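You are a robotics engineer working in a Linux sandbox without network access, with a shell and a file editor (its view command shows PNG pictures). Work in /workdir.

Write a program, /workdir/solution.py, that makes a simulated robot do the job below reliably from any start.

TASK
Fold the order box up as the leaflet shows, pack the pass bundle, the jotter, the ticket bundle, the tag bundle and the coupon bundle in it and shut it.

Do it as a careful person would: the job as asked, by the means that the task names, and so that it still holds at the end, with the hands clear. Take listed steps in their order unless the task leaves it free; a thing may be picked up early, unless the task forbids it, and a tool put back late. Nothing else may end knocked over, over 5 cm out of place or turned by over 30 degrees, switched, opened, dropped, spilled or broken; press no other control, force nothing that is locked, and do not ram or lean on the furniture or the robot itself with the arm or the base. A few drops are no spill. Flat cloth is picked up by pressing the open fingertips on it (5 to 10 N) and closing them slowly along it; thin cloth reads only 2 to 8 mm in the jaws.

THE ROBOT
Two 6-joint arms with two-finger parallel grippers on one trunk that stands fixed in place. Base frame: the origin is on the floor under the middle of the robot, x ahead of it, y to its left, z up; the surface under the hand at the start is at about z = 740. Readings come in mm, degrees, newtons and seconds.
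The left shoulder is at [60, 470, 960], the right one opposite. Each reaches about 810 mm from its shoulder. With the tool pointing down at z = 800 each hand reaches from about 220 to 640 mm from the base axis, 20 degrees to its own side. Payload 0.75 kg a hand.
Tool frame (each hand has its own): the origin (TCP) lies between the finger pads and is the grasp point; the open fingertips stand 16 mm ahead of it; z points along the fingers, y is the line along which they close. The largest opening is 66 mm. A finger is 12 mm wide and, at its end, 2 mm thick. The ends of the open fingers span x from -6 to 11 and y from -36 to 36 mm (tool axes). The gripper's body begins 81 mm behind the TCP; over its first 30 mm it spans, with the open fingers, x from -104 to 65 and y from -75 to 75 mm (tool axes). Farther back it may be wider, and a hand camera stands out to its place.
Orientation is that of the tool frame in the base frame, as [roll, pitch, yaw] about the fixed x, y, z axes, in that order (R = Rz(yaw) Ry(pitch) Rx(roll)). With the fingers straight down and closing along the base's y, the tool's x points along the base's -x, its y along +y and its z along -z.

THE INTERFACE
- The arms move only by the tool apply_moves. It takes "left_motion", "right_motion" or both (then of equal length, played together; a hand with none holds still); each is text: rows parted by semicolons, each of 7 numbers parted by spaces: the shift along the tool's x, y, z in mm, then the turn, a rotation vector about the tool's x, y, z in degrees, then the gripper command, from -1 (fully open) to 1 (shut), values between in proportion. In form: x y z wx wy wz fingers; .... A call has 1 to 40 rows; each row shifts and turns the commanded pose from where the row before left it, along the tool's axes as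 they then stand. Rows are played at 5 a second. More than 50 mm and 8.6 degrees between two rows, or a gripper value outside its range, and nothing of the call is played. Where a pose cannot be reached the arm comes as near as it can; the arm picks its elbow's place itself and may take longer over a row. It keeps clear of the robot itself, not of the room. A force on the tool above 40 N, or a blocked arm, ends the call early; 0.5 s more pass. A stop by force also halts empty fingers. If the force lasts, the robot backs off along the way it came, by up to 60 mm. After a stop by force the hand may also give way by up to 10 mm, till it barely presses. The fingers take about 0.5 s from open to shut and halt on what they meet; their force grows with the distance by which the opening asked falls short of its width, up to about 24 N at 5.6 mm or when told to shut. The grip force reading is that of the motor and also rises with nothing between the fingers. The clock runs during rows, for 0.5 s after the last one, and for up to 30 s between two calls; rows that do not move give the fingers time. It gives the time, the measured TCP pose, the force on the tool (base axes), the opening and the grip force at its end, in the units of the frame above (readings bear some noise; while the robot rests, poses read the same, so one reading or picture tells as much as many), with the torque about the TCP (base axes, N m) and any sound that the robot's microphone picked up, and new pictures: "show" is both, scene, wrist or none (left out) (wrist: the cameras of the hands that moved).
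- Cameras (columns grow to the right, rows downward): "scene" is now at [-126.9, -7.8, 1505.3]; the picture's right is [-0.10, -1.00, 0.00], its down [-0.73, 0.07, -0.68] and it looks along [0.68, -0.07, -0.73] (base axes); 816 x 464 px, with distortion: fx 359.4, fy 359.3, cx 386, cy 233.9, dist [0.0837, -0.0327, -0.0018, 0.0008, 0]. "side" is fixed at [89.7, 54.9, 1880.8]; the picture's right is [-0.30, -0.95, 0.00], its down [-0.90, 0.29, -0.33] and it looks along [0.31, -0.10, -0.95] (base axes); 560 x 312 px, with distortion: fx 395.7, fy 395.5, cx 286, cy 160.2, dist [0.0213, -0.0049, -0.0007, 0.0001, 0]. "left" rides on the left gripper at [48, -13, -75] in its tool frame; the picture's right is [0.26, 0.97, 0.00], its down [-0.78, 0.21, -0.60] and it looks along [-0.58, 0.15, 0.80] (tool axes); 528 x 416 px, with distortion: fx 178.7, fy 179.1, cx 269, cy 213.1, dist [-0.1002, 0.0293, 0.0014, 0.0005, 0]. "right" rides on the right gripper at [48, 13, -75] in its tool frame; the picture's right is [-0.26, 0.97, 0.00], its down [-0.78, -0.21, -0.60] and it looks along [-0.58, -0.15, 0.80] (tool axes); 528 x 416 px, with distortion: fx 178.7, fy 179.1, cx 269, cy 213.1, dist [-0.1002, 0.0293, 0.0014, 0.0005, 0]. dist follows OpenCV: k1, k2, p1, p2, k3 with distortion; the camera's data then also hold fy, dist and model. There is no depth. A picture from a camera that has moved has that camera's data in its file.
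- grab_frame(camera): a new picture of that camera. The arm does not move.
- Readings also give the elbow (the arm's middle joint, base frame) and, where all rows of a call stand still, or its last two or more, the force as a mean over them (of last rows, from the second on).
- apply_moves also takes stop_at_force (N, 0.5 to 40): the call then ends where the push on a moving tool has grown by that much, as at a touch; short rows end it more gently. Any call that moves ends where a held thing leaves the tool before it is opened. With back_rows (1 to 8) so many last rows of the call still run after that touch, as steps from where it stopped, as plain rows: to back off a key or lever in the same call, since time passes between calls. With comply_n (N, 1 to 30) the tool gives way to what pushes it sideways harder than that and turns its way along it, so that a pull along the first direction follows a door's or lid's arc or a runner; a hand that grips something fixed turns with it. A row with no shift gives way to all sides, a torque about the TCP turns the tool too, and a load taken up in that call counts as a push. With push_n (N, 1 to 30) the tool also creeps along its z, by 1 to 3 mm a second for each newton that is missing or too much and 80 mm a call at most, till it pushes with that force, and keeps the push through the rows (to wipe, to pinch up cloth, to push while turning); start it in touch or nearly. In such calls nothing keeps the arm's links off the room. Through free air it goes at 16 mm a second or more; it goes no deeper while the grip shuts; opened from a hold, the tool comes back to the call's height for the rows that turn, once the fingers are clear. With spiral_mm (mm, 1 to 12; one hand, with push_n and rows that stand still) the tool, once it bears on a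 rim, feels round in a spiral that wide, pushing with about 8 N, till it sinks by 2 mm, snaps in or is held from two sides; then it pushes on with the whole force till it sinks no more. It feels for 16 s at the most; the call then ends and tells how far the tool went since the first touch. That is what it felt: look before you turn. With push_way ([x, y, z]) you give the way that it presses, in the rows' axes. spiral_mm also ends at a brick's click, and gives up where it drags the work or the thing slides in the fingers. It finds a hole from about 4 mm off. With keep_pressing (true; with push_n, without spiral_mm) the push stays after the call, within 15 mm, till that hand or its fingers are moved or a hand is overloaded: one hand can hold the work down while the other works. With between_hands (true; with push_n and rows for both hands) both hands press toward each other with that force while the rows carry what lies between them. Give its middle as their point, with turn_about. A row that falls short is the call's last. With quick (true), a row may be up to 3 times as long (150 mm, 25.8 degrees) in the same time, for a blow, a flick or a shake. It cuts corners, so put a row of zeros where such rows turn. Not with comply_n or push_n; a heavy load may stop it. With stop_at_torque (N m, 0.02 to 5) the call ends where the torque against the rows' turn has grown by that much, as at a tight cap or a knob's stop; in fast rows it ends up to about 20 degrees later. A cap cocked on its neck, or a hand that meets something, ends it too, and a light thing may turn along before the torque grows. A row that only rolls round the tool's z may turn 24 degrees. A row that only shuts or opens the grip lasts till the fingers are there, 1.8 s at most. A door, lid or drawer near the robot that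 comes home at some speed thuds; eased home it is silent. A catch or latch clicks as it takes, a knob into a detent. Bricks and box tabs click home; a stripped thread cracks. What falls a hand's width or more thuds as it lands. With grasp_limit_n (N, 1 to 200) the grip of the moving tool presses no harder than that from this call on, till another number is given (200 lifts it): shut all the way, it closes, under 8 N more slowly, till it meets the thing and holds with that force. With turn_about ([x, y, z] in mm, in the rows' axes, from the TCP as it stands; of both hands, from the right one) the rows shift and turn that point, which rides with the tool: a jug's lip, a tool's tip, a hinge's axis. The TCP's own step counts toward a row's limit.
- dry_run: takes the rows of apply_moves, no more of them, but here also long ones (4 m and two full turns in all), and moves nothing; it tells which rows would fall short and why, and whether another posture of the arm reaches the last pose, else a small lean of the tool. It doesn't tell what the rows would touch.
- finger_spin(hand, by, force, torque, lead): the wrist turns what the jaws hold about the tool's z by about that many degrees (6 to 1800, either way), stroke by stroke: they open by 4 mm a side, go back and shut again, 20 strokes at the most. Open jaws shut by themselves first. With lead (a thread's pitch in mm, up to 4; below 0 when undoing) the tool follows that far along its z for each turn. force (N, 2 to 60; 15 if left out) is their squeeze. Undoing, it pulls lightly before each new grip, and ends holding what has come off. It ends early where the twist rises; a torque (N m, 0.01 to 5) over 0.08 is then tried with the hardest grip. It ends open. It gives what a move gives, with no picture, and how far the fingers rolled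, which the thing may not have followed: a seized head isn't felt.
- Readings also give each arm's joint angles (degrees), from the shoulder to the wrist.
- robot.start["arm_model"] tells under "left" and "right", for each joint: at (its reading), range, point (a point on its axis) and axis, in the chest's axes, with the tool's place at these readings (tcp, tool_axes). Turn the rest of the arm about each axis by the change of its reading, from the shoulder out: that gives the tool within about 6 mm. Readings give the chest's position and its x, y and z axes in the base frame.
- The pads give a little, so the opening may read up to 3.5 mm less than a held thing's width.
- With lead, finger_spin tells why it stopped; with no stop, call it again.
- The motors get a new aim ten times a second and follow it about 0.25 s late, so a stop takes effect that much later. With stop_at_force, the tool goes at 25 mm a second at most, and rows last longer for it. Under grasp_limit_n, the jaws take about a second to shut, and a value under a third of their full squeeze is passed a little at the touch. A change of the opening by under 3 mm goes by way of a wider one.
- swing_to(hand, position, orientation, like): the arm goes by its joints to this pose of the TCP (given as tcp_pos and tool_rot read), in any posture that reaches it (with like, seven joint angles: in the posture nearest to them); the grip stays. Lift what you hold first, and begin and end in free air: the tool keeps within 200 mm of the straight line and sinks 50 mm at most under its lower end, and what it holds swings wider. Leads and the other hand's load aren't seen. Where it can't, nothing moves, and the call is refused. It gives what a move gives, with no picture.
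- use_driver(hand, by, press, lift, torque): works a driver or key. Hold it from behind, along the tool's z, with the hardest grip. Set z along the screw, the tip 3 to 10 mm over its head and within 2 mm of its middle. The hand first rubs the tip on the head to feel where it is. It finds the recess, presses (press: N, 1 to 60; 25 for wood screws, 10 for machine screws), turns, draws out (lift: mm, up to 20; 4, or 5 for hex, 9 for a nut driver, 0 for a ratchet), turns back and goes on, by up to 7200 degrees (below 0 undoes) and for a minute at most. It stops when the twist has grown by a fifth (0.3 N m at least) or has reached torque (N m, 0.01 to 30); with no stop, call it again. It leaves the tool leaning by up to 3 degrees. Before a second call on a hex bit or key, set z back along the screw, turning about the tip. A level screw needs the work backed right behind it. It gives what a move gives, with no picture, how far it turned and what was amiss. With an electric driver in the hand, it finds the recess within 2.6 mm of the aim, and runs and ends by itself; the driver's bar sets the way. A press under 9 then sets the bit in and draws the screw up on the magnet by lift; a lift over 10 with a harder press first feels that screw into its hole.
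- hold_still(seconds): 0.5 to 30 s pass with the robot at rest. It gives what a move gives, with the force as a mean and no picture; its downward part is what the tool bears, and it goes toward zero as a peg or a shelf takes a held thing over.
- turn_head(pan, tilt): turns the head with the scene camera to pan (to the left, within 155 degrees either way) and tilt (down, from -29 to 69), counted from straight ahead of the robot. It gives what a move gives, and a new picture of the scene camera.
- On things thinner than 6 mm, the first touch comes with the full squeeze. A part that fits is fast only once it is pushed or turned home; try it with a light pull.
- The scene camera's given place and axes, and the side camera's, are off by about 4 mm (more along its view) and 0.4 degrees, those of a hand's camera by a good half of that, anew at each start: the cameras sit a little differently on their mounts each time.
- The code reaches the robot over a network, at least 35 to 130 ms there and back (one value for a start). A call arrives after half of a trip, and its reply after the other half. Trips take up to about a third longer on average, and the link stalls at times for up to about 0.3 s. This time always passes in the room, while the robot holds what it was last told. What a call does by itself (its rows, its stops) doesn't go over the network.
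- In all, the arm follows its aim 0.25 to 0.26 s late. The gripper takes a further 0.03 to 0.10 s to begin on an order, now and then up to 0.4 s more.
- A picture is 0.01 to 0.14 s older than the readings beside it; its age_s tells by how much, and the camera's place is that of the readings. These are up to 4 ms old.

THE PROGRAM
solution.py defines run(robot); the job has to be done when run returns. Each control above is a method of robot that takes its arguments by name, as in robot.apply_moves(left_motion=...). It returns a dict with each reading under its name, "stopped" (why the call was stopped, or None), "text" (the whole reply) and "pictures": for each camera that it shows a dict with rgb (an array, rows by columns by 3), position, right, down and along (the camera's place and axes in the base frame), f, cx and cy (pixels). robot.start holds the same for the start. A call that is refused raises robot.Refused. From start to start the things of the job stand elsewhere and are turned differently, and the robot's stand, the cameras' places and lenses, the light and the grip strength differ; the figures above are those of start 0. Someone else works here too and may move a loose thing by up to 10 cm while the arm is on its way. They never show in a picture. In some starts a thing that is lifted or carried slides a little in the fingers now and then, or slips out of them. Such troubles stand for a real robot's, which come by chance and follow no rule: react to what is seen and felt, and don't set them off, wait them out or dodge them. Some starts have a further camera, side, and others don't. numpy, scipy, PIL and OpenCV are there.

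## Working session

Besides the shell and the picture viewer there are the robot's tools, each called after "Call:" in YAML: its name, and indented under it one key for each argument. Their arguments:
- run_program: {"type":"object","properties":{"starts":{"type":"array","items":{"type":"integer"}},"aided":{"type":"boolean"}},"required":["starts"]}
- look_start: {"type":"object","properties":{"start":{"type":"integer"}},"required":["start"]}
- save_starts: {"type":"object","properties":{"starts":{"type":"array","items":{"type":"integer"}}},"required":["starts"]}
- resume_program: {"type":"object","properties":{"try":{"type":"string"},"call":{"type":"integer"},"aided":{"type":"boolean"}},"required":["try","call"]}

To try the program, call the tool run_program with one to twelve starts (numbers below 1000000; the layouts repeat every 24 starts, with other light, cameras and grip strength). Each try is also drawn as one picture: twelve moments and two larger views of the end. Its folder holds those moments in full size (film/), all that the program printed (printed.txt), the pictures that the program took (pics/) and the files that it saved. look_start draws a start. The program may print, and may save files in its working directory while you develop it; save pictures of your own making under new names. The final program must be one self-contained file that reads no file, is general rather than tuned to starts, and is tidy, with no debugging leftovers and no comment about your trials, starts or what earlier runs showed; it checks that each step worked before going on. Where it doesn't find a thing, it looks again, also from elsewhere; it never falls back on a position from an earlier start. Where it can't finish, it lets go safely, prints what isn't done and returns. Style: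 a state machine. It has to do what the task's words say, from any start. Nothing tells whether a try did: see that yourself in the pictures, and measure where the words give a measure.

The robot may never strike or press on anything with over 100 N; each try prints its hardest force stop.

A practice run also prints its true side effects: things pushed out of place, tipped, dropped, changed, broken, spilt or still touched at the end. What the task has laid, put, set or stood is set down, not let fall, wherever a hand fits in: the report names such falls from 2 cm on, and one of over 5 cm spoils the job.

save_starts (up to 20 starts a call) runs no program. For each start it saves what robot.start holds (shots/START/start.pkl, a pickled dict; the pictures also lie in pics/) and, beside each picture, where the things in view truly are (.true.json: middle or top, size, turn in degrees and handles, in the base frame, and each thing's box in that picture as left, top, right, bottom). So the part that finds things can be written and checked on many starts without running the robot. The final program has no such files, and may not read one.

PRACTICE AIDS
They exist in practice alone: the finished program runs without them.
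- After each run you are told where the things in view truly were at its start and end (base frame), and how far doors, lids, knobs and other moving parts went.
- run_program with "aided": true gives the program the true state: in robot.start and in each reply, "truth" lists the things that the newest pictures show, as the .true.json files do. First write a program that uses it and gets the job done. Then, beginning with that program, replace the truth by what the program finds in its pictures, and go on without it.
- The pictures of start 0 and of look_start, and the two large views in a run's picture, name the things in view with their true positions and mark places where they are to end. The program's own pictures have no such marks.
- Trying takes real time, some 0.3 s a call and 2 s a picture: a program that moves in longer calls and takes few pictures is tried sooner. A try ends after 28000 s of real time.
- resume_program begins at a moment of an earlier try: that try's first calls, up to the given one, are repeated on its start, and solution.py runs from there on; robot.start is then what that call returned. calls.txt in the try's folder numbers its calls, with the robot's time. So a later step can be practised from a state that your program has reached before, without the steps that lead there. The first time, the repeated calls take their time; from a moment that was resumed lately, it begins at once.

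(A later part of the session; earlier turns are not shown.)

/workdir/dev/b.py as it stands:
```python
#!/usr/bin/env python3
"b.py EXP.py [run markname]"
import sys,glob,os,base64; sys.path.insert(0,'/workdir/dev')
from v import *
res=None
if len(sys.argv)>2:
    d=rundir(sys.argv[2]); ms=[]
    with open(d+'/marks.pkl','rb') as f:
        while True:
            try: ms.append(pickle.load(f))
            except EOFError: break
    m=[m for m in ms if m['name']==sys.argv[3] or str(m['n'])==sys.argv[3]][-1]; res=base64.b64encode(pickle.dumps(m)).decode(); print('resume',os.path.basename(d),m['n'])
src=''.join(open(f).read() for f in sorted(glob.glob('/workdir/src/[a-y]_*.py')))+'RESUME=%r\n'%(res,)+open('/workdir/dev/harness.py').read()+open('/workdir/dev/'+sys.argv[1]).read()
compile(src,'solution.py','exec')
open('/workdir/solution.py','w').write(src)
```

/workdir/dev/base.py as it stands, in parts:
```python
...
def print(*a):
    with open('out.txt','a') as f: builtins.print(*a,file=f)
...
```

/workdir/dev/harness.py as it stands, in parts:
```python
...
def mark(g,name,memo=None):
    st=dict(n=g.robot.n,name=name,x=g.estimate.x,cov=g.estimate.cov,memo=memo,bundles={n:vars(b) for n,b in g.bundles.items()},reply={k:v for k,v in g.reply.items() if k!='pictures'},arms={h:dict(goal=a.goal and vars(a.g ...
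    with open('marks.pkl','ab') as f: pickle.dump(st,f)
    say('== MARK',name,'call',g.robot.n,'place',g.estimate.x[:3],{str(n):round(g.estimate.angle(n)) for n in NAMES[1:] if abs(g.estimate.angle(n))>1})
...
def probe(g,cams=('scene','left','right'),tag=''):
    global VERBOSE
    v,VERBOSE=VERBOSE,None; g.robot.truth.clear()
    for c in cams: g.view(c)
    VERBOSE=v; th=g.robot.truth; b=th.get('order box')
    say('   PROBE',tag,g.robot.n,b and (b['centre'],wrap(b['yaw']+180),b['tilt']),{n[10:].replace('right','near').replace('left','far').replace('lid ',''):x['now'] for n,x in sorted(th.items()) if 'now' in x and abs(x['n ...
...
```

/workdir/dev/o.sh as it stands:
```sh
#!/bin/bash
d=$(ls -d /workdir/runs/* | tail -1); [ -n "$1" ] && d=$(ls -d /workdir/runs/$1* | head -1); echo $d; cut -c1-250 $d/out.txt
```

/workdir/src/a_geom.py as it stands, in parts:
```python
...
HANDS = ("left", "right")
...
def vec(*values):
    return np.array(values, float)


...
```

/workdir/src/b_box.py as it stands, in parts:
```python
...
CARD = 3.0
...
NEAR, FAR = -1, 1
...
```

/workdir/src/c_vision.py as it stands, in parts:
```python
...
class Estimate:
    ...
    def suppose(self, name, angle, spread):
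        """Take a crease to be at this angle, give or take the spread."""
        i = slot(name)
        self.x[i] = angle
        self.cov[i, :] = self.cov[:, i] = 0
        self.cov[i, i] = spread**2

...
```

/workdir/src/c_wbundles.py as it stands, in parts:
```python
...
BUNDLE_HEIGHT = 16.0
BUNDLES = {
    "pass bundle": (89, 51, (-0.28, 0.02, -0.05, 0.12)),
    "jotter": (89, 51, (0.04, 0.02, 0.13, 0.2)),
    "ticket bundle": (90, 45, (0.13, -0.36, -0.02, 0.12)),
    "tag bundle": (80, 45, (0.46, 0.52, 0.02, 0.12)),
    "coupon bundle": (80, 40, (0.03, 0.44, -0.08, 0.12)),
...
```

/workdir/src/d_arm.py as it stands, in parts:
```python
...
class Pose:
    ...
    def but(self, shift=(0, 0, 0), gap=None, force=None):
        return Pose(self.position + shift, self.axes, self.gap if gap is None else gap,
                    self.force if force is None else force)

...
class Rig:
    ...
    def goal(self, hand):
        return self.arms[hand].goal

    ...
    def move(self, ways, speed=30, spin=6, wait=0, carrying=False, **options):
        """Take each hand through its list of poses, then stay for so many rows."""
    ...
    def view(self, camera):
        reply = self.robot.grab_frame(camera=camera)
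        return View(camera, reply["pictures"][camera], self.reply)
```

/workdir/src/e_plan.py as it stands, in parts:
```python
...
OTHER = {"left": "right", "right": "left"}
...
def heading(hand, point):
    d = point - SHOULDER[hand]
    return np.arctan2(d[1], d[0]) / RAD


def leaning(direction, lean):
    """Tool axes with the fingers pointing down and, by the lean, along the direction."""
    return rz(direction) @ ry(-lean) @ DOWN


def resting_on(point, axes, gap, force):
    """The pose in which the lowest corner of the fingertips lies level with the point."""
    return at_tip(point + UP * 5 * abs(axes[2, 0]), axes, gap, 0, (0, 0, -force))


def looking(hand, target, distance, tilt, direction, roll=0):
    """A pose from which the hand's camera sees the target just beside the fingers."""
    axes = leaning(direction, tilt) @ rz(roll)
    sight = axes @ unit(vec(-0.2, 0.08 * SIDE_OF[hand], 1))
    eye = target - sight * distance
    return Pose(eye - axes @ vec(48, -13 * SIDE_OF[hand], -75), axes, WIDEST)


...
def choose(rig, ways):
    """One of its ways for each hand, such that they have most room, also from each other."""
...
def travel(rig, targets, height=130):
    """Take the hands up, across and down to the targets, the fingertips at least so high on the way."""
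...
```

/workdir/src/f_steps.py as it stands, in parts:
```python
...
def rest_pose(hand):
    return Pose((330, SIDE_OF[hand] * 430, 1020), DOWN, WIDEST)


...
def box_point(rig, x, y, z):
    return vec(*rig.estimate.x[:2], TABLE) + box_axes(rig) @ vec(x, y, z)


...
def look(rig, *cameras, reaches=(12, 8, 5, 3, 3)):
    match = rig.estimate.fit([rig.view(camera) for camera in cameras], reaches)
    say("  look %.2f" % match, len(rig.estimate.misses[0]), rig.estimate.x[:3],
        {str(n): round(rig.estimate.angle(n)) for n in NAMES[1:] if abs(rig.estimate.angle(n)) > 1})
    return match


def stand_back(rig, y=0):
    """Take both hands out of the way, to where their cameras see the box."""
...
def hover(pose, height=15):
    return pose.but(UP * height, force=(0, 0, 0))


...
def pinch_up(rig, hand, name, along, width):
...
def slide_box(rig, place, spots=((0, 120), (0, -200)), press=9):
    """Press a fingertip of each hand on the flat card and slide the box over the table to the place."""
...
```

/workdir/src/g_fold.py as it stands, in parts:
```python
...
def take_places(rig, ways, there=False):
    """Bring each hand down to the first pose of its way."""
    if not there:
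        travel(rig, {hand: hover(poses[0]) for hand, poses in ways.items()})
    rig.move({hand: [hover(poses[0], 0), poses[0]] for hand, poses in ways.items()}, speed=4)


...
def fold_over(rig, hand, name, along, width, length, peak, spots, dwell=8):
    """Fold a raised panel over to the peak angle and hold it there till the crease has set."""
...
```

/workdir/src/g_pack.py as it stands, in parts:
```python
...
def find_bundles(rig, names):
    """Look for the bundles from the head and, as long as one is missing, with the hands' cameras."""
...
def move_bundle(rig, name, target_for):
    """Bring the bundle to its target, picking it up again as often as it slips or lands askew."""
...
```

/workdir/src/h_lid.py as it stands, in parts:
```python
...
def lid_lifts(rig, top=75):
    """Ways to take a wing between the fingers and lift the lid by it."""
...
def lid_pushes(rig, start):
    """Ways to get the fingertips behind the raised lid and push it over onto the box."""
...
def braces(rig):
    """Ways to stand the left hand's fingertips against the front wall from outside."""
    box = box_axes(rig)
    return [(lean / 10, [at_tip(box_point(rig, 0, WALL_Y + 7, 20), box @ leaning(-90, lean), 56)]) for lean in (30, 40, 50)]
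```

Call:
resume_program:
  try: "042_start2"
  call: 275
  aided: true

```text
start 2: the program ran to its end; ended at 560 s after 21 calls; force stops 1, the hardest at 44 N; side effects: ticket bundle was let fall 2 cm into its place; picture: runs/043_start2/film.png
truly, at the start (base frame, mm): order box middle [411.0, 80.0, 741.0], turned -172.0 degrees; pass bundle middle [373.0, 376.0, 748.0], turned -28.0 degrees; order box inside top [411.0, 78.0, 743.0], turned -172.0 degrees; jotter middle [561.0, 384.0, 748.0], turned 42.0 degrees; ticket bundle middle [626.0, -300.0, 748.0], turned -62.0 degrees; tag bundle middle [332.0, -444.0, 748.0], turned 96.0 degrees; coupon bundle middle [509.0, -386.0, 748.0], turned -136.0 degrees; order box right lid wing middle [332.0, -166.0, 741.0], turned to 0.0 degrees (shut 90.0, open 0.0); order box right front ear middle [274.0, 180.0, 741.0], turned to -0.0 degrees (shut 90.0, open 0.0); order box right back ear middle [306.0, -52.0, 741.0], turned to 0.0 degrees (shut 90.0, open 0.0); order box right side middle [289.0, 63.0, 741.0], turned to 0.0 degrees (shut 90.0, open 0.0); order box front wall middle [394.0, 196.0, 741.0], turned to -0.0 degrees (shut 90.0, open 0.0); order box lid middle [442.0, -147.0, 741.0], turned to 0.0 degrees (shut 90.0, open 0.0); order box wall top middle [390.0, 225.0, 741.0], turned to -0.0 degrees (shut 90.0, open 0.0); order box back wall middle [427.0, -36.0, 741.0], turned to -0.0 degrees (shut 90.0, open 0.0); order box inner wall middle [387.0, 253.0, 741.0], turned to -0.0 degrees (shut 90.0, open 0.0)
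truly, at the end (base frame, mm): order box middle [425.0, 43.0, 741.0], turned 180.0 degrees; pass bundle middle [463.0, 56.0, 751.0], turned -91.0 degrees; order box inside top [425.0, 41.0, 743.0], turned 180.0 degrees; jotter middle [463.0, 58.0, 767.0], turned 93.0 degrees; ticket bundle middle [588.0, -344.0, 748.0], turned -66.0 degrees; tag bundle middle [332.0, -444.0, 748.0], turned 96.0 degrees; coupon bundle middle [491.0, -356.0, 748.0], turned -90.0 degrees; order box left lid wing middle [535.0, -190.0, 742.0], turned to 0.3 degrees (shut 90.0, open 0.0); order box wall top middle [425.0, 131.0, 793.0], turned to 89.9 degrees (shut 90.0, open 0.0); order box right side middle [328.0, 43.0, 767.0], turned to 89.2 degrees (shut 90.0, open 0.0); order box inner wall middle [425.0, 128.0, 767.0], turned to 89.3 degrees (shut 90.0, open 0.0); order box front wall middle [425.0, 135.0, 767.0], turned to 89.4 degrees (shut 90.0, open 0.0); order box lid flap middle [423.0, -294.0, 742.0], turned to 0.4 degrees (shut 90.0, open 0.0); order box right back ear middle [355.0, -49.0, 767.0], turned to 81.2 degrees (shut 90.0, open 0.0); order box left side middle [521.0, 42.0, 767.0], turned to 89.2 degrees (shut 90.0, open 0.0); order box lid middle [423.0, -186.0, 741.0], turned to 0.0 degrees (shut 90.0, open 0.0)
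truly, parts that move: order box right lid wing turns from 90 (shut) to 0 (open) degrees: 0 at the start, 0 to 0.4 on the way, 0.4 at the end; order box right front ear turns from 90 (shut) to 0 (open) degrees: -0 at the start, -0 to -0 on the way, -0 at the end; order box right back ear turns from 90 (shut) to 0 (open) degrees: 0 at the start, 0 to 81.4 on the way, 81.2 at the end; order box right side turns from 90 (shut) to 0 (open) degrees: 0 at the start, 0 to 89.2 on the way, 89.2 at the end; order box front wall turns from 90 (shut) to 0 (open) degrees: -0 at the start, -0 to 89.4 on the way, 89.4 at the end; order box lid turns from 90 (shut) to 0 (open) degrees: 0 at the start, 0 to 1.2 on the way, 0 at the end; order box wall top turns from 90 (shut) to 0 (open) degrees: -0 at the start, -0 to 89.9 on the way, 89.9 at the end; order box back wall turns from 90 (shut) to 0 (open) degrees: -0 at the start, -1.5 to -0 on the way, -0 at the end
```

```bash
cd /workdir; dev/o.sh
```

```text
/workdir/runs/043_start2
  choose {'right': 20}
   TRUTH 282 ['scene'] ([425.0, 43.0, 742.0], -1.0, 0) {'wall top': 89.9, 'near side': 89.2, 'inner wall': 89.3, 'front wall': 89.4, 'near back ear': 81.2, 'far side': 89.2, 'far back ear': 84.1}
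  look 0.97 464 [422.6  40.1  -1.1] {'front': 90, 'top': 89, 'inner': 90, "('side', -1)": 89, "('wing', -1)": 1, "('ear', -1, 1)": 85, "('ear', -1, -1)": 71, "('side', 1)": 90, "('ear', 1, 1)": 85, "('ear', 1, -1)": 83}
  choose [ 4.4 20.  28.6]
   TRUTH 292 ['scene'] ([425.0, 43.0, 741.0], 0.0, 0) {'wall top': 89.9, 'near side': 89.2, 'inner wall': 89.3, 'front wall': 89.4, 'near back ear': 81.2, 'far side': 89.2, 'far back ear': 84.1}
  look 0.82 694 [422.5  39.6  -0.8] {'front': 90, 'top': 89, 'inner': 90, "('side', -1)": 89, "('wing', -1)": 99, "('ear', -1, 1)": 85, "('ear', -1, -1)": 71, "('side', 1)": 90, "('ear', 1, 1)": 85, "('ear', 1, -1)": 84}
== MARK ('wing', -1) call 294 place [422.5  39.6  -0.8] {'front': 90, 'top': 89, 'inner': 90, "('side', -1)": 89, "('wing', -1)": 99, "('ear', -1, 1)": 85, "('ear', -1, -1)": 71, "('side', 1)": 90, "('ear', 1, 1)": 85, "('ear', 1, -1)": 84}
  choose {'right': 20}
296 t560 r tip [ 178.5 -357.    15.4] err [  65.2 -106.8   13.4] 6.5 F [-6.4 -2.9  1.4] gap 55.2 0.1 stopped in row 8 (right hand): the force on the tool passed its limit  ['stops so far: 1, the hardest at 44 N']
Traceback (most recent call last):
  File "solution.py", line 1409, in run
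    try: experiment(g,st)
         ~~~~~~~~~~^^^^^^
  File "solution.py", line 1431, in experiment
    pinch_up(g,'right',name,al,w); stand_back(g,-120); look(g,'scene','right')
    ~~~~~~~~^^^^^^^^^^^^^^^^^^^^^
  File "solution.py", line 948, in pinch_up
    press_down(rig, hand, poses[0])
    ~~~~~~~~~~^^^^^^^^^^^^^^^^^^^^^
  File "solution.py", line 916, in press_down
    rig.move({hand: [pose.but(force=(0, 0, 0)), pose]}, speed=4)
    ~~~~~~~~^^^^^^^^^^^^^^^^^^^^^^^^^^^^^^^^^^^^^^^^^^^^^^^^^^^^
  File "solution.py", line 718, in move
    raise Stopped(stop)
<run_path>.Stopped: stopped in row 8 (right hand): the force on the tool passed its limit at 44 N (the readings are from after the stop); the commanded pose is now the measured one
```

```bash
cd /workdir; tail -5 runs/042_start2/calls.txt; wc -l runs/042_start2/calls.txt; head -3 runs/042_start2/calls.txt; dev/o.sh 042 | grep -v TRUTH | tail -50; tail -25 runs/043_start2/calls.txt | cut -c1-150
```

```text
271 507.5 s grab_frame
272 511.1 s apply_moves
273 511.1 s grab_frame
274 511.2 s grab_frame
275 511.3 s grab_frame
275 runs/042_start2/calls.txt
1 1.6 s swing_to
2 3.2 s swing_to
3 3.3 s grab_frame
  see coupon bundle scene [ 503. -388. -136.] 0.72 rival 0.35 [0.72, 0.18] off [ 5.7 -2.7] 0 z0 tilt 0
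  transfer pass bundle left 12
  see pass bundle left [375. 372. -28.] 0.76 rival 0.25 [0.76, 0.37] off [ 3.6 -2.6] 0 z0 tilt 0
  transfer pass bundle left 12
  touch 0.8 [-3.9, 2.1, 15.4]
  see pass bundle left [406.7 240.  305.6] 0.77 rival 0.18 [0.77, 0.42] off [ 3.4 -0.4] -0 z26 tilt 0
  slid 1.0
  down [-3.   1.6 -0.1]
  see pass bundle left [455.3  44.9 -92. ] 0.93 rival 0.75 [0.2, 0.93] off [ 5.2 -1.5] 0 z3 tilt 0
  transfer jotter left 11
  see jotter left [562. 381.  38.] 0.71 rival 0.20 [0.71, 0.14] off [-1.3 -2.9] -4 z0 tilt 0
  transfer jotter left 11
  touch 1.5 [-6.9, 1.8, 10.5]
  see jotter left [516.1 232.8  63.8] 0.68 rival 0.17 [0.68, 0.04] off [-4.2 -3.3] -0 z29 tilt 0
  slid 1.9
  down [-1.8  2.8 -0.7]
  see jotter left [456.3  46.9  90. ] 0.80 rival 0.58 [0.12, 0.8] off [-5.1  0.9] -2 z19 tilt 0
  transfer ticket bundle right -26
  choose {'right': 24}
  transfer ticket bundle right 9
  see ticket bundle right [ 596.1 -377.2  -64. ] 0.75 rival 0.24 [0.75, 0.2] off [ 1.9 -7.6] -1 z0 tilt 0
  transfer ticket bundle right 9
  touch 0.4 [-5.0, -1.5, 6.6]
  see ticket bundle right [ 491.7 -184.8  285.8] 0.63 rival 0.10 [0.2, 0.63] off [ 7.4 -6.4] 1 z27 tilt 2
  slid -2.7
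  down [-1.8 -0.3 -2. ]
  see ticket bundle right [373.3  49.9 -92. ] 0.90 rival 0.28 [0.08, 0.9] off [ 4.2 -1.6] -1 z3 tilt 0
  transfer tag bundle right 9
  see tag bundle right [ 325. -445.   96.] 0.77 rival 0.33 [0.77, 0.12] off [-0.3  7.1] 0 z0 tilt 0
  transfer tag bundle right 9
  touch -0.0 [-3.0, -2.5, 16.5]
  see tag bundle right [ 352.8 -168.6   91.8] 0.70 rival 0.06 [0.18, 0.7] off [-0.6  1.2] -2 z28 tilt 1
  slid 0.2
  down [-1.5 -0.1 -0.5]
  see tag bundle right [373.3  48.9  88. ] 0.71 rival 0.10 [0.05, 0.71] off [-1.1  0.7] -1 z19 tilt 0
  transfer coupon bundle right 11
  see coupon bundle right [ 504. -390. -136.] 0.73 rival 0.31 [0.73, 0.08] off [ 6.4 -0.6] 0 z0 tilt 0
  transfer coupon bundle right 11
  touch -0.1 [-2.2, 0.7, 9.0]
  see coupon bundle right [ 451.1 -186.  -171.5] 0.43 rival 0.10 [0.11, 0.43] off [6.8 8.3] -9 z27 tilt 1
  slid 0.6
  down [-1.1  0.7  3.3]
  see coupon bundle right [ 414.5  -27.1 -186. ] 0.73 rival 0.20 [0.06, 0.73] off [0.4 5.1] -5 z3 tilt 0
  look 0.95 731 [414.8  33.7  -1.5] {'front': 90, 'top': 89, 'inner': 90, "('side', -1)": 89, "('ear', -1, 1)": 85, "('ear', -1, -1)": 72, "('side', 1)": 90, "('ear', 1, 1)": 85, "('ear', 1, -1)": 84}
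== MARK packed call 275 place [414.8  33.7  -1.5] {'front': 90, 'top': 89, 'inner': 90, "('side', -1)": 89, "('ear', -1, 1)": 85, "('ear', -1, -1)": 72, "('side', 1)": 90, "('ear', 1, 1)": 85, "('ear', 1, -1)": 84}
pass bundle [39.7 15.7  8. ] -271.0 0
jotter [39.7 17.7 24. ] -87.0 0
ticket bundle [-42.3  18.3   8. ] -270.0 0
tag bundle [-43.3  14.2  24. ] -90.0 0
coupon bundle [ -1. -57.   8.] 0.0 0
272 509.7 s apply_moves
273 509.8 s grab_frame
274 509.9 s grab_frame
275 510.0 s grab_frame
276 512.4 s apply_moves
277 514.5 s apply_moves
278 515.5 s apply_moves
279 517.5 s apply_moves
280 518.8 s apply_moves
281 521.8 s apply_moves
282 521.9 s grab_frame
283 522.0 s grab_frame
284 528.4 s apply_moves
285 530.6 s apply_moves
286 539.2 s apply_moves
287 543.5 s apply_moves
288 543.6 s grab_frame
289 546.8 s apply_moves
290 548.4 s apply_moves
291 554.6 s apply_moves
292 554.6 s grab_frame
293 554.7 s grab_frame
294 554.8 s grab_frame
295 557.6 s apply_moves
296 560.0 s apply_moves
```

View /workdir/runs/043_start2/film.png

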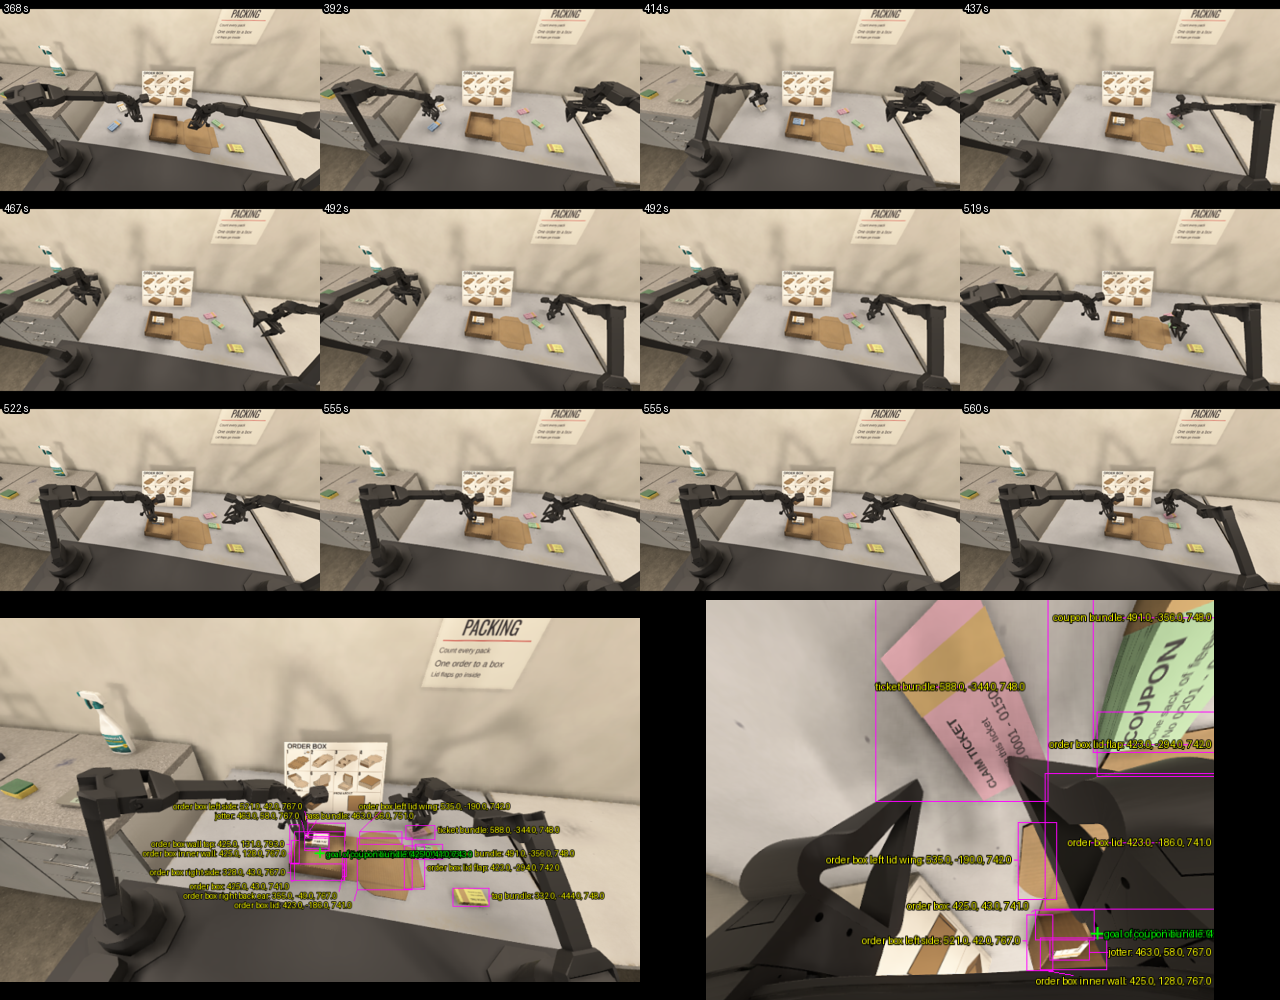

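```bash
cd /workdir; python3 -c "
from PIL import Image
for n in ('l0','l13','l2','l4','a','b'): print(n,Image.open('pics/%s.png'%n).size)"; ls runs/ | head -12; ls runs/001*/ runs/002*/ | head -40
```

```text
l0 (900, 460)
l13 (900, 460)
l2 (900, 460)
l4 (900, 460)
a (1568, 720)
b (1500, 1400)
002_start1
004_start0
005_start15
006_start15
007_start15
008_start15
009_start15
010_start15
011_start15
012_start2
013_start2
013_start23
runs/002_start1/:
picsls: cannot access 'runs/001*/': No such file or directory
```

View /workdir/pics/l4.png

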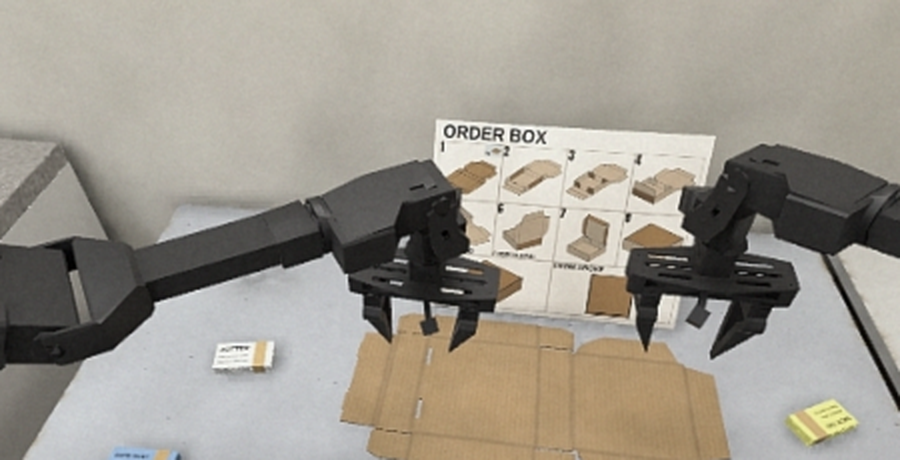

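```bash
cd /workdir; cat > dev/e19.py <<'E'
VERBOSE=False
def experiment(g,st):
    E=g.estimate
    v=g.view('scene')
    for y in (40,-60):
        t=vec(700,y,870)
        h='left' if y>0 else 'right'
        travel(g,{h:looking(h,t,190,55,heading(h,t)*0.5),OTHER[h]:rest_pose(OTHER[h])})
        g.view(h)
E
python3 dev/b.py e19.py 14 cal
```

```text
resume 014_start2 25
```

Call:
resume_program:
  try: "014_start2"
  call: 25

```text
start 2: the program ran to its end; ended at 55 s after 5 calls; force stops 0; side effects: none; picture: runs/044_start2/film.png
truly, at the start (base frame, mm): order box middle [411.0, 80.0, 741.0], turned -172.0 degrees; pass bundle middle [373.0, 376.0, 748.0], turned -28.0 degrees; order box inside top [411.0, 78.0, 743.0], turned -172.0 degrees; jotter middle [561.0, 384.0, 748.0], turned 42.0 degrees; ticket bundle middle [626.0, -300.0, 748.0], turned -62.0 degrees; tag bundle middle [332.0, -444.0, 748.0], turned 96.0 degrees; coupon bundle middle [509.0, -386.0, 748.0], turned -136.0 degrees; order box right lid wing middle [332.0, -166.0, 741.0], turned to 0.0 degrees (shut 90.0, open 0.0); order box right front ear middle [274.0, 180.0, 741.0], turned to -0.0 degrees (shut 90.0, open 0.0); order box right back ear middle [306.0, -52.0, 741.0], turned to 0.0 degrees (shut 90.0, open 0.0); order box right side middle [289.0, 63.0, 741.0], turned to 0.0 degrees (shut 90.0, open 0.0); order box front wall middle [394.0, 196.0, 741.0], turned to -0.0 degrees (shut 90.0, open 0.0); order box lid middle [442.0, -147.0, 741.0], turned to 0.0 degrees (shut 90.0, open 0.0); order box wall top middle [390.0, 225.0, 741.0], turned to -0.0 degrees (shut 90.0, open 0.0); order box back wall middle [427.0, -36.0, 741.0], turned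 to -0.0 degrees (shut 90.0, open 0.0); order box inner wall middle [387.0, 253.0, 741.0], turned to -0.0 degrees (shut 90.0, open 0.0)
truly, at the end (base frame, mm): order box middle [411.0, 80.0, 741.0], turned -172.0 degrees; pass bundle middle [373.0, 376.0, 748.0], turned -28.0 degrees; order box inside top [411.0, 78.0, 743.0], turned -172.0 degrees; jotter middle [561.0, 384.0, 748.0], turned 42.0 degrees; ticket bundle middle [626.0, -300.0, 748.0], turned -62.0 degrees; tag bundle middle [332.0, -444.0, 748.0], turned 96.0 degrees; coupon bundle middle [509.0, -386.0, 748.0], turned -136.0 degrees; leaflet middle [733.0, 19.0, 873.0], turned -82.0 degrees; order box left lid wing middle [553.0, -135.0, 741.0], turned to 0.0 degrees (shut 90.0, open 0.0); order box left back ear middle [547.0, -19.0, 741.0], turned to 0.0 degrees (shut 90.0, open 0.0); order box lid middle [442.0, -147.0, 741.0], turned to 0.0 degrees (shut 90.0, open 0.0); order box left side middle [532.0, 97.0, 741.0], turned to 0.0 degrees (shut 90.0, open 0.0); order box back wall middle [427.0, -36.0, 741.0], turned to -0.0 degrees (shut 90.0, open 0.0); order box lid flap middle [457.0, -254.0, 741.0], turned to 0.0 degrees (shut 90.0, open 0.0); order box inner wall middle [387.0, 253.0, 741.0], turned to -0.0 degrees (shut 90.0, open 0.0); order box wall top middle [390.0, 225.0, 741.0], turned to -0.0 degrees (shut 90.0, open 0.0)
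truly, parts that move: order box right lid wing turns from 90 (shut) to 0 (open) degrees: 0 at the start, 0 to 0 on the way, 0 at the end; order box right front ear turns from 90 (shut) to 0 (open) degrees: -0 at the start, -0 to -0 on the way, -0 at the end; order box right back ear turns from 90 (shut) to 0 (open) degrees: 0 at the start, 0 to 0 on the way, 0 at the end; order box right side turns from 90 (shut) to 0 (open) degrees: 0 at the start, 0 to 0 on the way, 0 at the end; order box front wall turns from 90 (shut) to 0 (open) degrees: -0 at the start, -0 to -0 on the way, -0 at the end; order box lid turns from 90 (shut) to 0 (open) degrees: 0 at the start, 0 to 0 on the way, 0 at the end; order box wall top turns from 90 (shut) to 0 (open) degrees: -0 at the start, -0 to -0 on the way, -0 at the end; order box back wall turns from 90 (shut) to 0 (open) degrees: -0 at the start, -0 to -0 on the way, -0 at the end
```

```bash
cd /workdir; dev/o.sh; ls runs/044*/; python3 dev/m.py 44 28l 30r cols=2 size=792,624
```

```text
/workdir/runs/044_start2
c026_scene.png
c028_left.png
c030_right.png
calls.txt
film
film.png
log.pkl
pics
printed.txt
solution.pycut: /workdir/runs/044_start2/out.txt: No such file or directory
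```

View /workdir/pics/m.png

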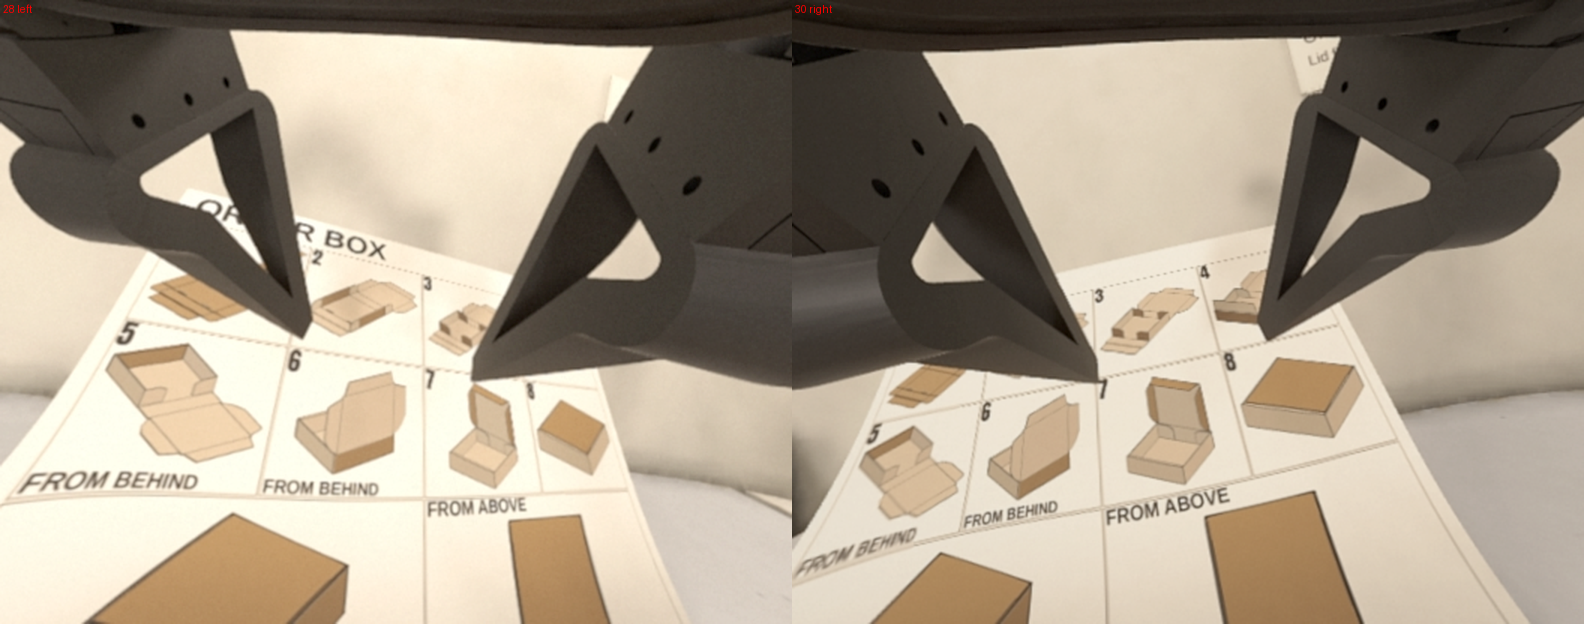

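```bash
cd /workdir; paste <(cut -c1-30 runs/042_start2/calls.txt) <(cut -c1-30 runs/043_start2/calls.txt) | awk '{d=$6-$2; if ((d-p)>0.15||(p-d)>0.15) print $0, d; p=d}' | head -20; dev/o.sh 042 | grep -n "left the\|stopped" | cut -c1-220
```

```text
241 450.8 s apply_moves	241 449.9 s apply_moves -0.9
252 473.4 s apply_moves	252 471.9 s apply_moves -1.5
255 481.6 s apply_moves	255 480.3 s apply_moves -1.3
	276 512.4 s apply_moves -512.4
	277 514.5 s apply_moves -514.5
	278 515.5 s apply_moves -515.5
	279 517.5 s apply_moves -517.5
	280 518.8 s apply_moves -518.8
	281 521.8 s apply_moves -521.8
	284 528.4 s apply_moves -528.4
	285 530.6 s apply_moves -530.6
	286 539.2 s apply_moves -539.2
	287 543.5 s apply_moves -543.5
	289 546.8 s apply_moves -546.8
	290 548.4 s apply_moves -548.4
	291 554.6 s apply_moves -554.6
	295 557.6 s apply_moves -557.6
	296 560.0 s apply_moves -560
```

```bash
cd /workdir; cat > dev/e20.py <<'E'
VERBOSE=False
def pack(g):
    slide_box(g,vec(412,28,0),spots=((0,50),(0,-200)))
    find_bundles(g,list(BUNDLES))
    for n in BUNDLES: move_bundle(g,n,berth)
    stand_back(g); look(g,'scene',*HANDS); mark(g,'packed')
def wings(g):
    for name,al,w,L in ((('wing',NEAR),-250,43.4,165),(('wing',FAR),-250,43.4,165),('flap',0,43.3,174)):
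        pinch_up(g,'right',name,al,w); stand_back(g,-120); look(g,'scene','right')
        fold_over(g,'right',name,al,w,L,158,[(0,0,-160),(2,0,-150),(4,0,-125)])
        stand_back(g,-120); look(g,'scene',*HANDS)
    mark(g,'wings')
def stack_holds(g):
    ways=[]
    point=box_point(g,39,22,CARD+2*BUNDLE_HEIGHT)
    for lean in (30,38,45):
        for sw in (0,-20,-40):
            ways.append((abs(lean-38)/5+abs(sw)/30,[resting_on(point,leaning(heading('left',point)+sw,lean),20,10)]))
    return ways
def shut(g):
    global VERBOSE
    E=g.estimate
    ways=choose(g,{'right':lid_lifts(g),'left':stack_holds(g)}); P=ways['right']
    travel(g,{'right':P[0].but(-P[0].axes[:,2]*40),'left':hover(ways['left'][0],30)})
    take_places(g,{'left':ways['left']},True)
    g.move({'right':P[:1]},speed=10); g.move({'right':P[1:2]},wait=2)
    g.move({'right':P[2:10]},speed=10,wait=20)
    g.move({'right':P[6:9][::-1]+P[10:11]},speed=10); g.move({'right':P[-1:]},wait=1)
    g.move({'right':[P[-1].but(-P[-1].axes[:,2]*50)]}); probe(g,tag='lifted')
    E.suppose('back',10,1); E.suppose('lid',9,1); mark(g,'lifted')
    VERBOSE=True
    P=choose(g,{'right':lid_pushes(g,20)})['right']; B=choose(g,{'left':braces(g)})['left'][0]
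    travel(g,{'right':P[0]},170)
    g.move({'right':P[1:2]},speed=10)
    g.move({'right':P[2:7]},speed=10); probe(g,tag='105')
    H=g.goal('left'); g.move({'left':[hover(H,0),hover(H,40),hover(B,55).but((0,15,0)),B.but((0,15,0)),B]},speed=15); probe(g,tag='braced'); mark(g,'braced',P)
    for k,t in ((7,120),(8,135),(9,150),(10,160),(11,170),(12,175),(13,180)):
        g.move({'right':P[k:k+1]},speed=6); probe(g,tag=t)
    g.move({'right':[P[-1].but(force=(0,0,-10))]},wait=25); probe(g,tag='pressed'); mark(g,'pressed')
    g.move({'right':[hover(P[-1],0),hover(P[-1],60)]},speed=5,wait=10); probe(g,tag='free')
    mark(g,'shut')
def experiment(g,st):
    pack(g); wings(g); shut(g)
E
sed -i "s/mark(g,'braced',P)/mark(g,'braced',[vars(p) for p in P])/" dev/e20.py
python3 dev/b.py e20.py 36 seated
```

```text
resume 036_start2 196
```

Call:
resume_program:
  try: "036_start2"
  call: 196
  aided: true

```text
start 2: the program ran to its end; ended at 781 s after 235 calls; force stops 0; side effects: none; picture: runs/045_start2/film.png
truly, at the start (base frame, mm): order box middle [411.0, 80.0, 741.0], turned -172.0 degrees; pass bundle middle [373.0, 376.0, 748.0], turned -28.0 degrees; order box inside top [411.0, 78.0, 743.0], turned -172.0 degrees; jotter middle [561.0, 384.0, 748.0], turned 42.0 degrees; ticket bundle middle [626.0, -300.0, 748.0], turned -62.0 degrees; tag bundle middle [332.0, -444.0, 748.0], turned 96.0 degrees; coupon bundle middle [509.0, -386.0, 748.0], turned -136.0 degrees; order box right lid wing middle [332.0, -166.0, 741.0], turned to 0.0 degrees (shut 90.0, open 0.0); order box right front ear middle [274.0, 180.0, 741.0], turned to -0.0 degrees (shut 90.0, open 0.0); order box right back ear middle [306.0, -52.0, 741.0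], turned to 0.0 degrees (shut 90.0, open 0.0); order box right side middle [289.0, 63.0, 741.0], turned to 0.0 degrees (shut 90.0, open 0.0); order box front wall middle [394.0, 196.0, 741.0], turned to -0.0 degrees (shut 90.0, open 0.0); order box lid middle [442.0, -147.0, 741.0], turned to 0.0 degrees (shut 90.0, open 0.0); order box wall top middle [390.0, 225.0, 741.0], turned to -0.0 degrees (shut 90.0, open 0.0); order box back wall middle [427.0, -36.0, 741.0], turned to -0.0 degrees (shut 90.0, open 0.0); order box inner wall middle [387.0, 253.0, 741.0], turned to -0.0 degrees (shut 90.0, open 0.0)
truly, at the end (base frame, mm): order box middle [414.0, 39.0, 741.0], turned 178.0 degrees; pass bundle middle [454.0, 52.0, 751.0], turned -91.0 degrees; order box inside top [414.0, 37.0, 743.0], turned 178.0 degrees; jotter middle [454.0, 51.0, 767.0], turned 91.0 degrees; ticket bundle middle [374.0, 56.0, 751.0], turned -92.0 degrees; tag bundle middle [371.0, 51.0, 767.0], turned 87.0 degrees; coupon bundle middle [414.0, -20.0, 751.0], turned 177.0 degrees; order box front wall middle [418.0, 130.0, 767.0], turned to 89.4 degrees (shut 90.0, open 0.0); order box inner wall middle [417.0, 123.0, 768.0], turned to 90.3 degrees (shut 90.0, open 0.0); order box wall top middle [418.0, 127.0, 793.0], turned to 88.9 degrees (shut 90.0, open 0.0); order box right front ear middle [350.0, 129.0, 767.0], turned to 89.6 degrees (shut 90.0, open 0.0); order box right side middle [317.0, 42.0, 767.0], turned to 89.1 degrees (shut 90.0, open 0.0); order box left side middle [511.0, 35.0, 767.0], turned to 89.1 degrees (shut 90.0, open 0.0); order box right back ear middle [342.0, -51.0, 767.0], turned to 81.6 degrees (shut 90.0, open 0.0); order box left back ear middle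 [479.0, -55.0, 767.0], turned to 84.6 degrees (shut 90.0, open 0.0); order box back wall middle [410.0, -78.0, 747.0], turned to 12.5 degrees (shut 90.0, open 0.0)
truly, parts that move: order box right lid wing turns from 90 (shut) to 0 (open) degrees: 0 at the start, 0 to 157.1 on the way, 89.5 at the end; order box right front ear turns from 90 (shut) to 0 (open) degrees: -0 at the start, -0 to 89.6 on the way, 89.6 at the end; order box right back ear turns from 90 (shut) to 0 (open) degrees: 0 at the start, 0 to 81.6 on the way, 81.6 at the end; order box right side turns from 90 (shut) to 0 (open) degrees: 0 at the start, 0 to 89.2 on the way, 89.1 at the end; order box front wall turns from 90 (shut) to 0 (open) degrees: -0 at the start, -0 to 89.4 on the way, 89.4 at the end; order box lid turns from 90 (shut) to 0 (open) degrees: 0 at the start, -4 to 8.2 on the way, -3.5 at the end; order box wall top turns from 90 (shut) to 0 (open) degrees: -0 at the start, -0 to 89.9 on the way, 88.9 at the end; order box back wall turns from 90 (shut) to 0 (open) degrees: -0 at the start, -1.4 to 19.3 on the way, 12.5 at the end
```

```bash
cd /workdir; dev/o.sh | grep -v "TRUTH\|  see \|transfer\|touch\|slid\|down \|choose" | cut -c1-230
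```

```text
/workdir/runs/045_start2
  look 0.96 745 [414.8  34.1  -1.1] {'front': 90, 'top': 89, 'inner': 90, "('side', -1)": 89, "('ear', -1, 1)": 85, "('ear', -1, -1)": 73, "('side', 1)": 90, "('ear', 1, 1)": 85, "('ear', 1, -1)": 83}
215 t400 l tip [-12.5 203.9  29. ] err [-49.7 191.4  14.5] 36.7 F [ 0.1 -1.2 -1.4] gap 42.0 0.0 stopped in row 1 (left hand): the held thing left the tool; the comman 
  TROUBLE stopped in row 1 (left hand): the held thing left the tool; the commanded pose is now the measured one
268 t496 r tip [ -71.6 -369.4   25.9] err [ -13.  -165.9   -4.6] 1.1 F [ 3.1  2.  -2.9] gap 35.7 0.1 stopped in row 10 (right hand): the held thing left the tool; the comm 
  TROUBLE stopped in row 10 (right hand): the held thing left the tool; the commanded pose is now the measured one
281 t519 r tip [ -71.2 -323.1   27.9] err [ -11.1 -120.5   -2.6] 1.2 F [ 3.5  2.6 -2.3] gap 35.5 0.0 stopped in row 11 (right hand): the held thing left the tool; the comm 
  TROUBLE stopped in row 11 (right hand): the held thing left the tool; the commanded pose is now the measured one
  look 0.95 746 [414.9  34.   -1.1] {'front': 90, 'top': 89, 'inner': 90, "('side', -1)": 89, "('ear', -1, 1)": 85, "('ear', -1, -1)": 71, "('side', 1)": 90, "('ear', 1, 1)": 85, "('ear', 1, -1)": 83}
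== MARK packed call 316 place [414.9  34.   -1.1] {'front': 90, 'top': 89, 'inner': 90, "('side', -1)": 89, "('ear', -1, 1)": 85, "('ear', -1, -1)": 71, "('side', 1)": 90, "('ear', 1, 1)": 85, "('ear', 1, -1)": 83}
  look 0.97 491 [415.   34.4  -1.3] {'front': 90, 'top': 89, 'inner': 90, "('side', -1)": 89, "('wing', -1)": 9, "('ear', -1, 1)": 85, "('ear', -1, -1)": 71, "('side', 1)": 90, "('ear', 1, 1)": 85, "('ear', 1, -1)": 83}
  look 0.94 757 [414.   35.6  -1. ] {'front': 90, 'top': 88, 'inner': 90, "('side', -1)": 89, "('wing', -1)": 94, "('ear', -1, 1)": 85, "('ear', -1, -1)": 71, "('side', 1)": 90, "('ear', 1, 1)": 85, "('ear', 1, -1)": 84}
  look 0.97 536 [412.   36.   -2.4] {'front': 90, 'top': 88, 'inner': 90, "('side', -1)": 89, "('wing', -1)": 95, "('ear', -1, 1)": 85, "('ear', -1, -1)": 70, "('side', 1)": 90, "('wing', 1)": 14, "('ear', 1, 1)": 85, "('ear', 1, 
  look 0.94 766 [411.9  35.9  -2.6] {'front': 90, 'top': 88, 'inner': 90, "('side', -1)": 89, "('wing', -1)": 96, "('ear', -1, 1)": 85, "('ear', -1, -1)": 69, "('side', 1)": 90, "('wing', 1)": 97, "('ear', 1, 1)": 85, "('ear', 1, 
  look 0.98 543 [412.   35.7  -2.5] {'front': 90, 'top': 88, 'inner': 90, 'flap': 1, "('side', -1)": 89, "('wing', -1)": 97, "('ear', -1, 1)": 85, "('ear', -1, -1)": 69, "('side', 1)": 90, "('wing', 1)": 97, "('ear', 1, 1)": 85, "
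  look 0.84 808 [412.1  34.9  -2.4] {'front': 90, 'top': 87, 'inner': 90, 'flap': 124, "('side', -1)": 89, "('wing', -1)": 99, "('ear', -1, 1)": 85, "('ear', -1, -1)": 69, "('side', 1)": 90, "('wing', 1)": 97, "('ear', 1, 1)": 85,
== MARK wings call 373 place [412.1  34.9  -2.4] {'front': 90, 'top': 87, 'inner': 90, 'flap': 124, "('side', -1)": 89, "('wing', -1)": 99, "('ear', -1, 1)": 85, "('ear', -1, -1)": 69, "('side', 1)": 90, "('wing', 1)": 97, "('ear'
   PROBE lifted 385 ([414.0, 39.0, 741.0], -2.0, 0) {'back wall': 19.3, 'far back ear': 84.7, 'lid': -1.4}
== MARK lifted call 385 place [412.1  34.9  -2.4] {'front': 90, 'top': 87, 'inner': 90, 'back': 10, 'lid': 9, 'flap': 124, "('side', -1)": 89, "('wing', -1)": 99, "('ear', -1, 1)": 85, "('ear', -1, -1)": 69, "('side', 1)": 90, "('
386 t744 r tip [  -3.2 -337.3   37.3] err [-3.3 -2.   5.9] 0.5 F [-2.7  1.1  2.7] gap 49.8 0.1  
387 t745 r tip [  -2.4 -292.8   35.7] err [-2.5 -2.5  4.2] 0.5 F [-3.1 -0.6  3. ] gap 49.8 0.0  
388 t752 r tip [ -3.  -85.9 170. ] err [-3.2 -1.4  4.7] 0.9 F [-4.  -4.7 -0.2] gap 49.8 0.1  
   PROBE 105 391 ([414.0, 39.0, 741.0], -2.0, 0) {'back wall': 12.5, 'far back ear': 84.6, 'lid': -3.5, 'near back ear': 81.6}
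392 t756 l tip [-4.7 99.3 18.2] err [-4.5  0.7 -1.8] 0.5 F [-4.5  2.8  3.2] gap 56.1 0.1  
   PROBE braced 395 ([414.0, 39.0, 741.0], -2.0, 0) {'back wall': 12.5, 'far back ear': 84.6, 'near back ear': 81.6}
== MARK braced call 395 place [412.1  34.9  -2.4] {'front': 90, 'top': 87, 'inner': 90, 'back': 10, 'lid': 9, 'flap': 124, "('side', -1)": 89, "('wing', -1)": 99, "('ear', -1, 1)": 85, "('ear', -1, -1)": 69, "('side', 1)": 90, "('
396 t758 r tip [ -2.1 -52.8 156.8] err [-2.3 -1.8  6.3] 1.0 F [-4.1 -5.1  0.3] gap 49.8 0.1  
   PROBE 120 399 ([414.0, 39.0, 741.0], -2.0, 0) {'back wall': 12.5, 'far back ear': 84.6, 'near back ear': 81.6}
400 t761 r tip [ -1.4 -20.3 140.2] err [-1.7 -1.2  5.9] 1.0 F [-3.8 -6.1 -0.7] gap 49.8 0.1  
   PROBE 135 403 ([414.0, 39.0, 741.0], -2.0, 0) {'back wall': 12.5, 'far back ear': 84.6, 'near back ear': 81.6}
404 t763 r tip [ -2.4   5.3 116.5] err [-2.6 -2.1  5.1] 0.7 F [-5.  -7.2  0.4] gap 49.8 0.0  
   PROBE 150 407 ([414.0, 39.0, 741.0], -2.0, 0) {'back wall': 12.5, 'far back ear': 84.6, 'near back ear': 81.6}
408 t764 r tip [ -0.1  17.4 103.7] err [-0.5  1.  10.3] 1.7 F [ 0.7 -0.3  2.7] gap 49.8 0.0  
   PROBE 160 411 ([414.0, 39.0, 741.0], -2.0, 0) {'back wall': 12.5, 'far back ear': 84.6, 'near back ear': 81.6}
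412 t766 r tip [-0.9 19.8 79.1] err [-1.2 -1.7  5.1] 0.9 F [-4.2 -7.2  1. ] gap 49.8 0.0  
   PROBE 170 415 ([414.0, 39.0, 741.0], -2.0, 0) {'back wall': 12.5, 'far back ear': 84.6, 'near back ear': 81.6}
416 t767 r tip [-1.6 21.1 69. ] err [-1.8 -1.8  4.9] 0.9 F [-3.8 -8.5  1. ] gap 49.8 0.1  
   PROBE 175 419 ([414.0, 39.0, 741.0], -2.0, 0) {'back wall': 12.5, 'far back ear': 84.6, 'near back ear': 81.6}
420 t769 r tip [-0.2 22.6 60.7] err [-0.5 -1.   6.5] 1.1 F [-0.4 -1.1  3. ] gap 49.8 0.0  
   PROBE 180 423 ([414.0, 39.0, 741.0], -2.0, 0) {'back wall': 12.5, 'far back ear': 84.6, 'near back ear': 81.6}
424 t775 r tip [-4.7 15.9 47.9] err [-4.7 -7.2 -6.1] 1.4 F [-2.7 -4.7  4.6] gap 49.8 0.0  
   PROBE pressed 427 ([414.0, 39.0, 741.0], -2.0, 0) {'back wall': 12.5, 'far back ear': 84.6, 'near back ear': 81.6}
== MARK pressed call 427 place [412.1  34.9  -2.4] {'front': 90, 'top': 87, 'inner': 90, 'back': 10, 'lid': 9, 'flap': 124, "('side', -1)": 89, "('wing', -1)": 99, "('ear', -1, 1)": 85, "('ear', -1, -1)": 69, "('side', 1)": 90, "(
428 t781 r tip [ -1.8  23.2 118.8] err [-2.  -0.3  4.6] 0.8 F [ 1.7  2.6 -4.1] gap 49.8 0.1  
   PROBE free 431 ([414.0, 39.0, 741.0], -2.0, 0) {'back wall': 12.5, 'far back ear': 84.6, 'near back ear': 81.6}
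== MARK shut call 431 place [412.1  34.9  -2.4] {'front': 90, 'top': 87, 'inner': 90, 'back': 10, 'lid': 9, 'flap': 124, "('side', -1)": 89, "('wing', -1)": 99, "('ear', -1, 1)": 85, "('ear', -1, -1)": 69, "('side', 1)": 90, "('wi
```

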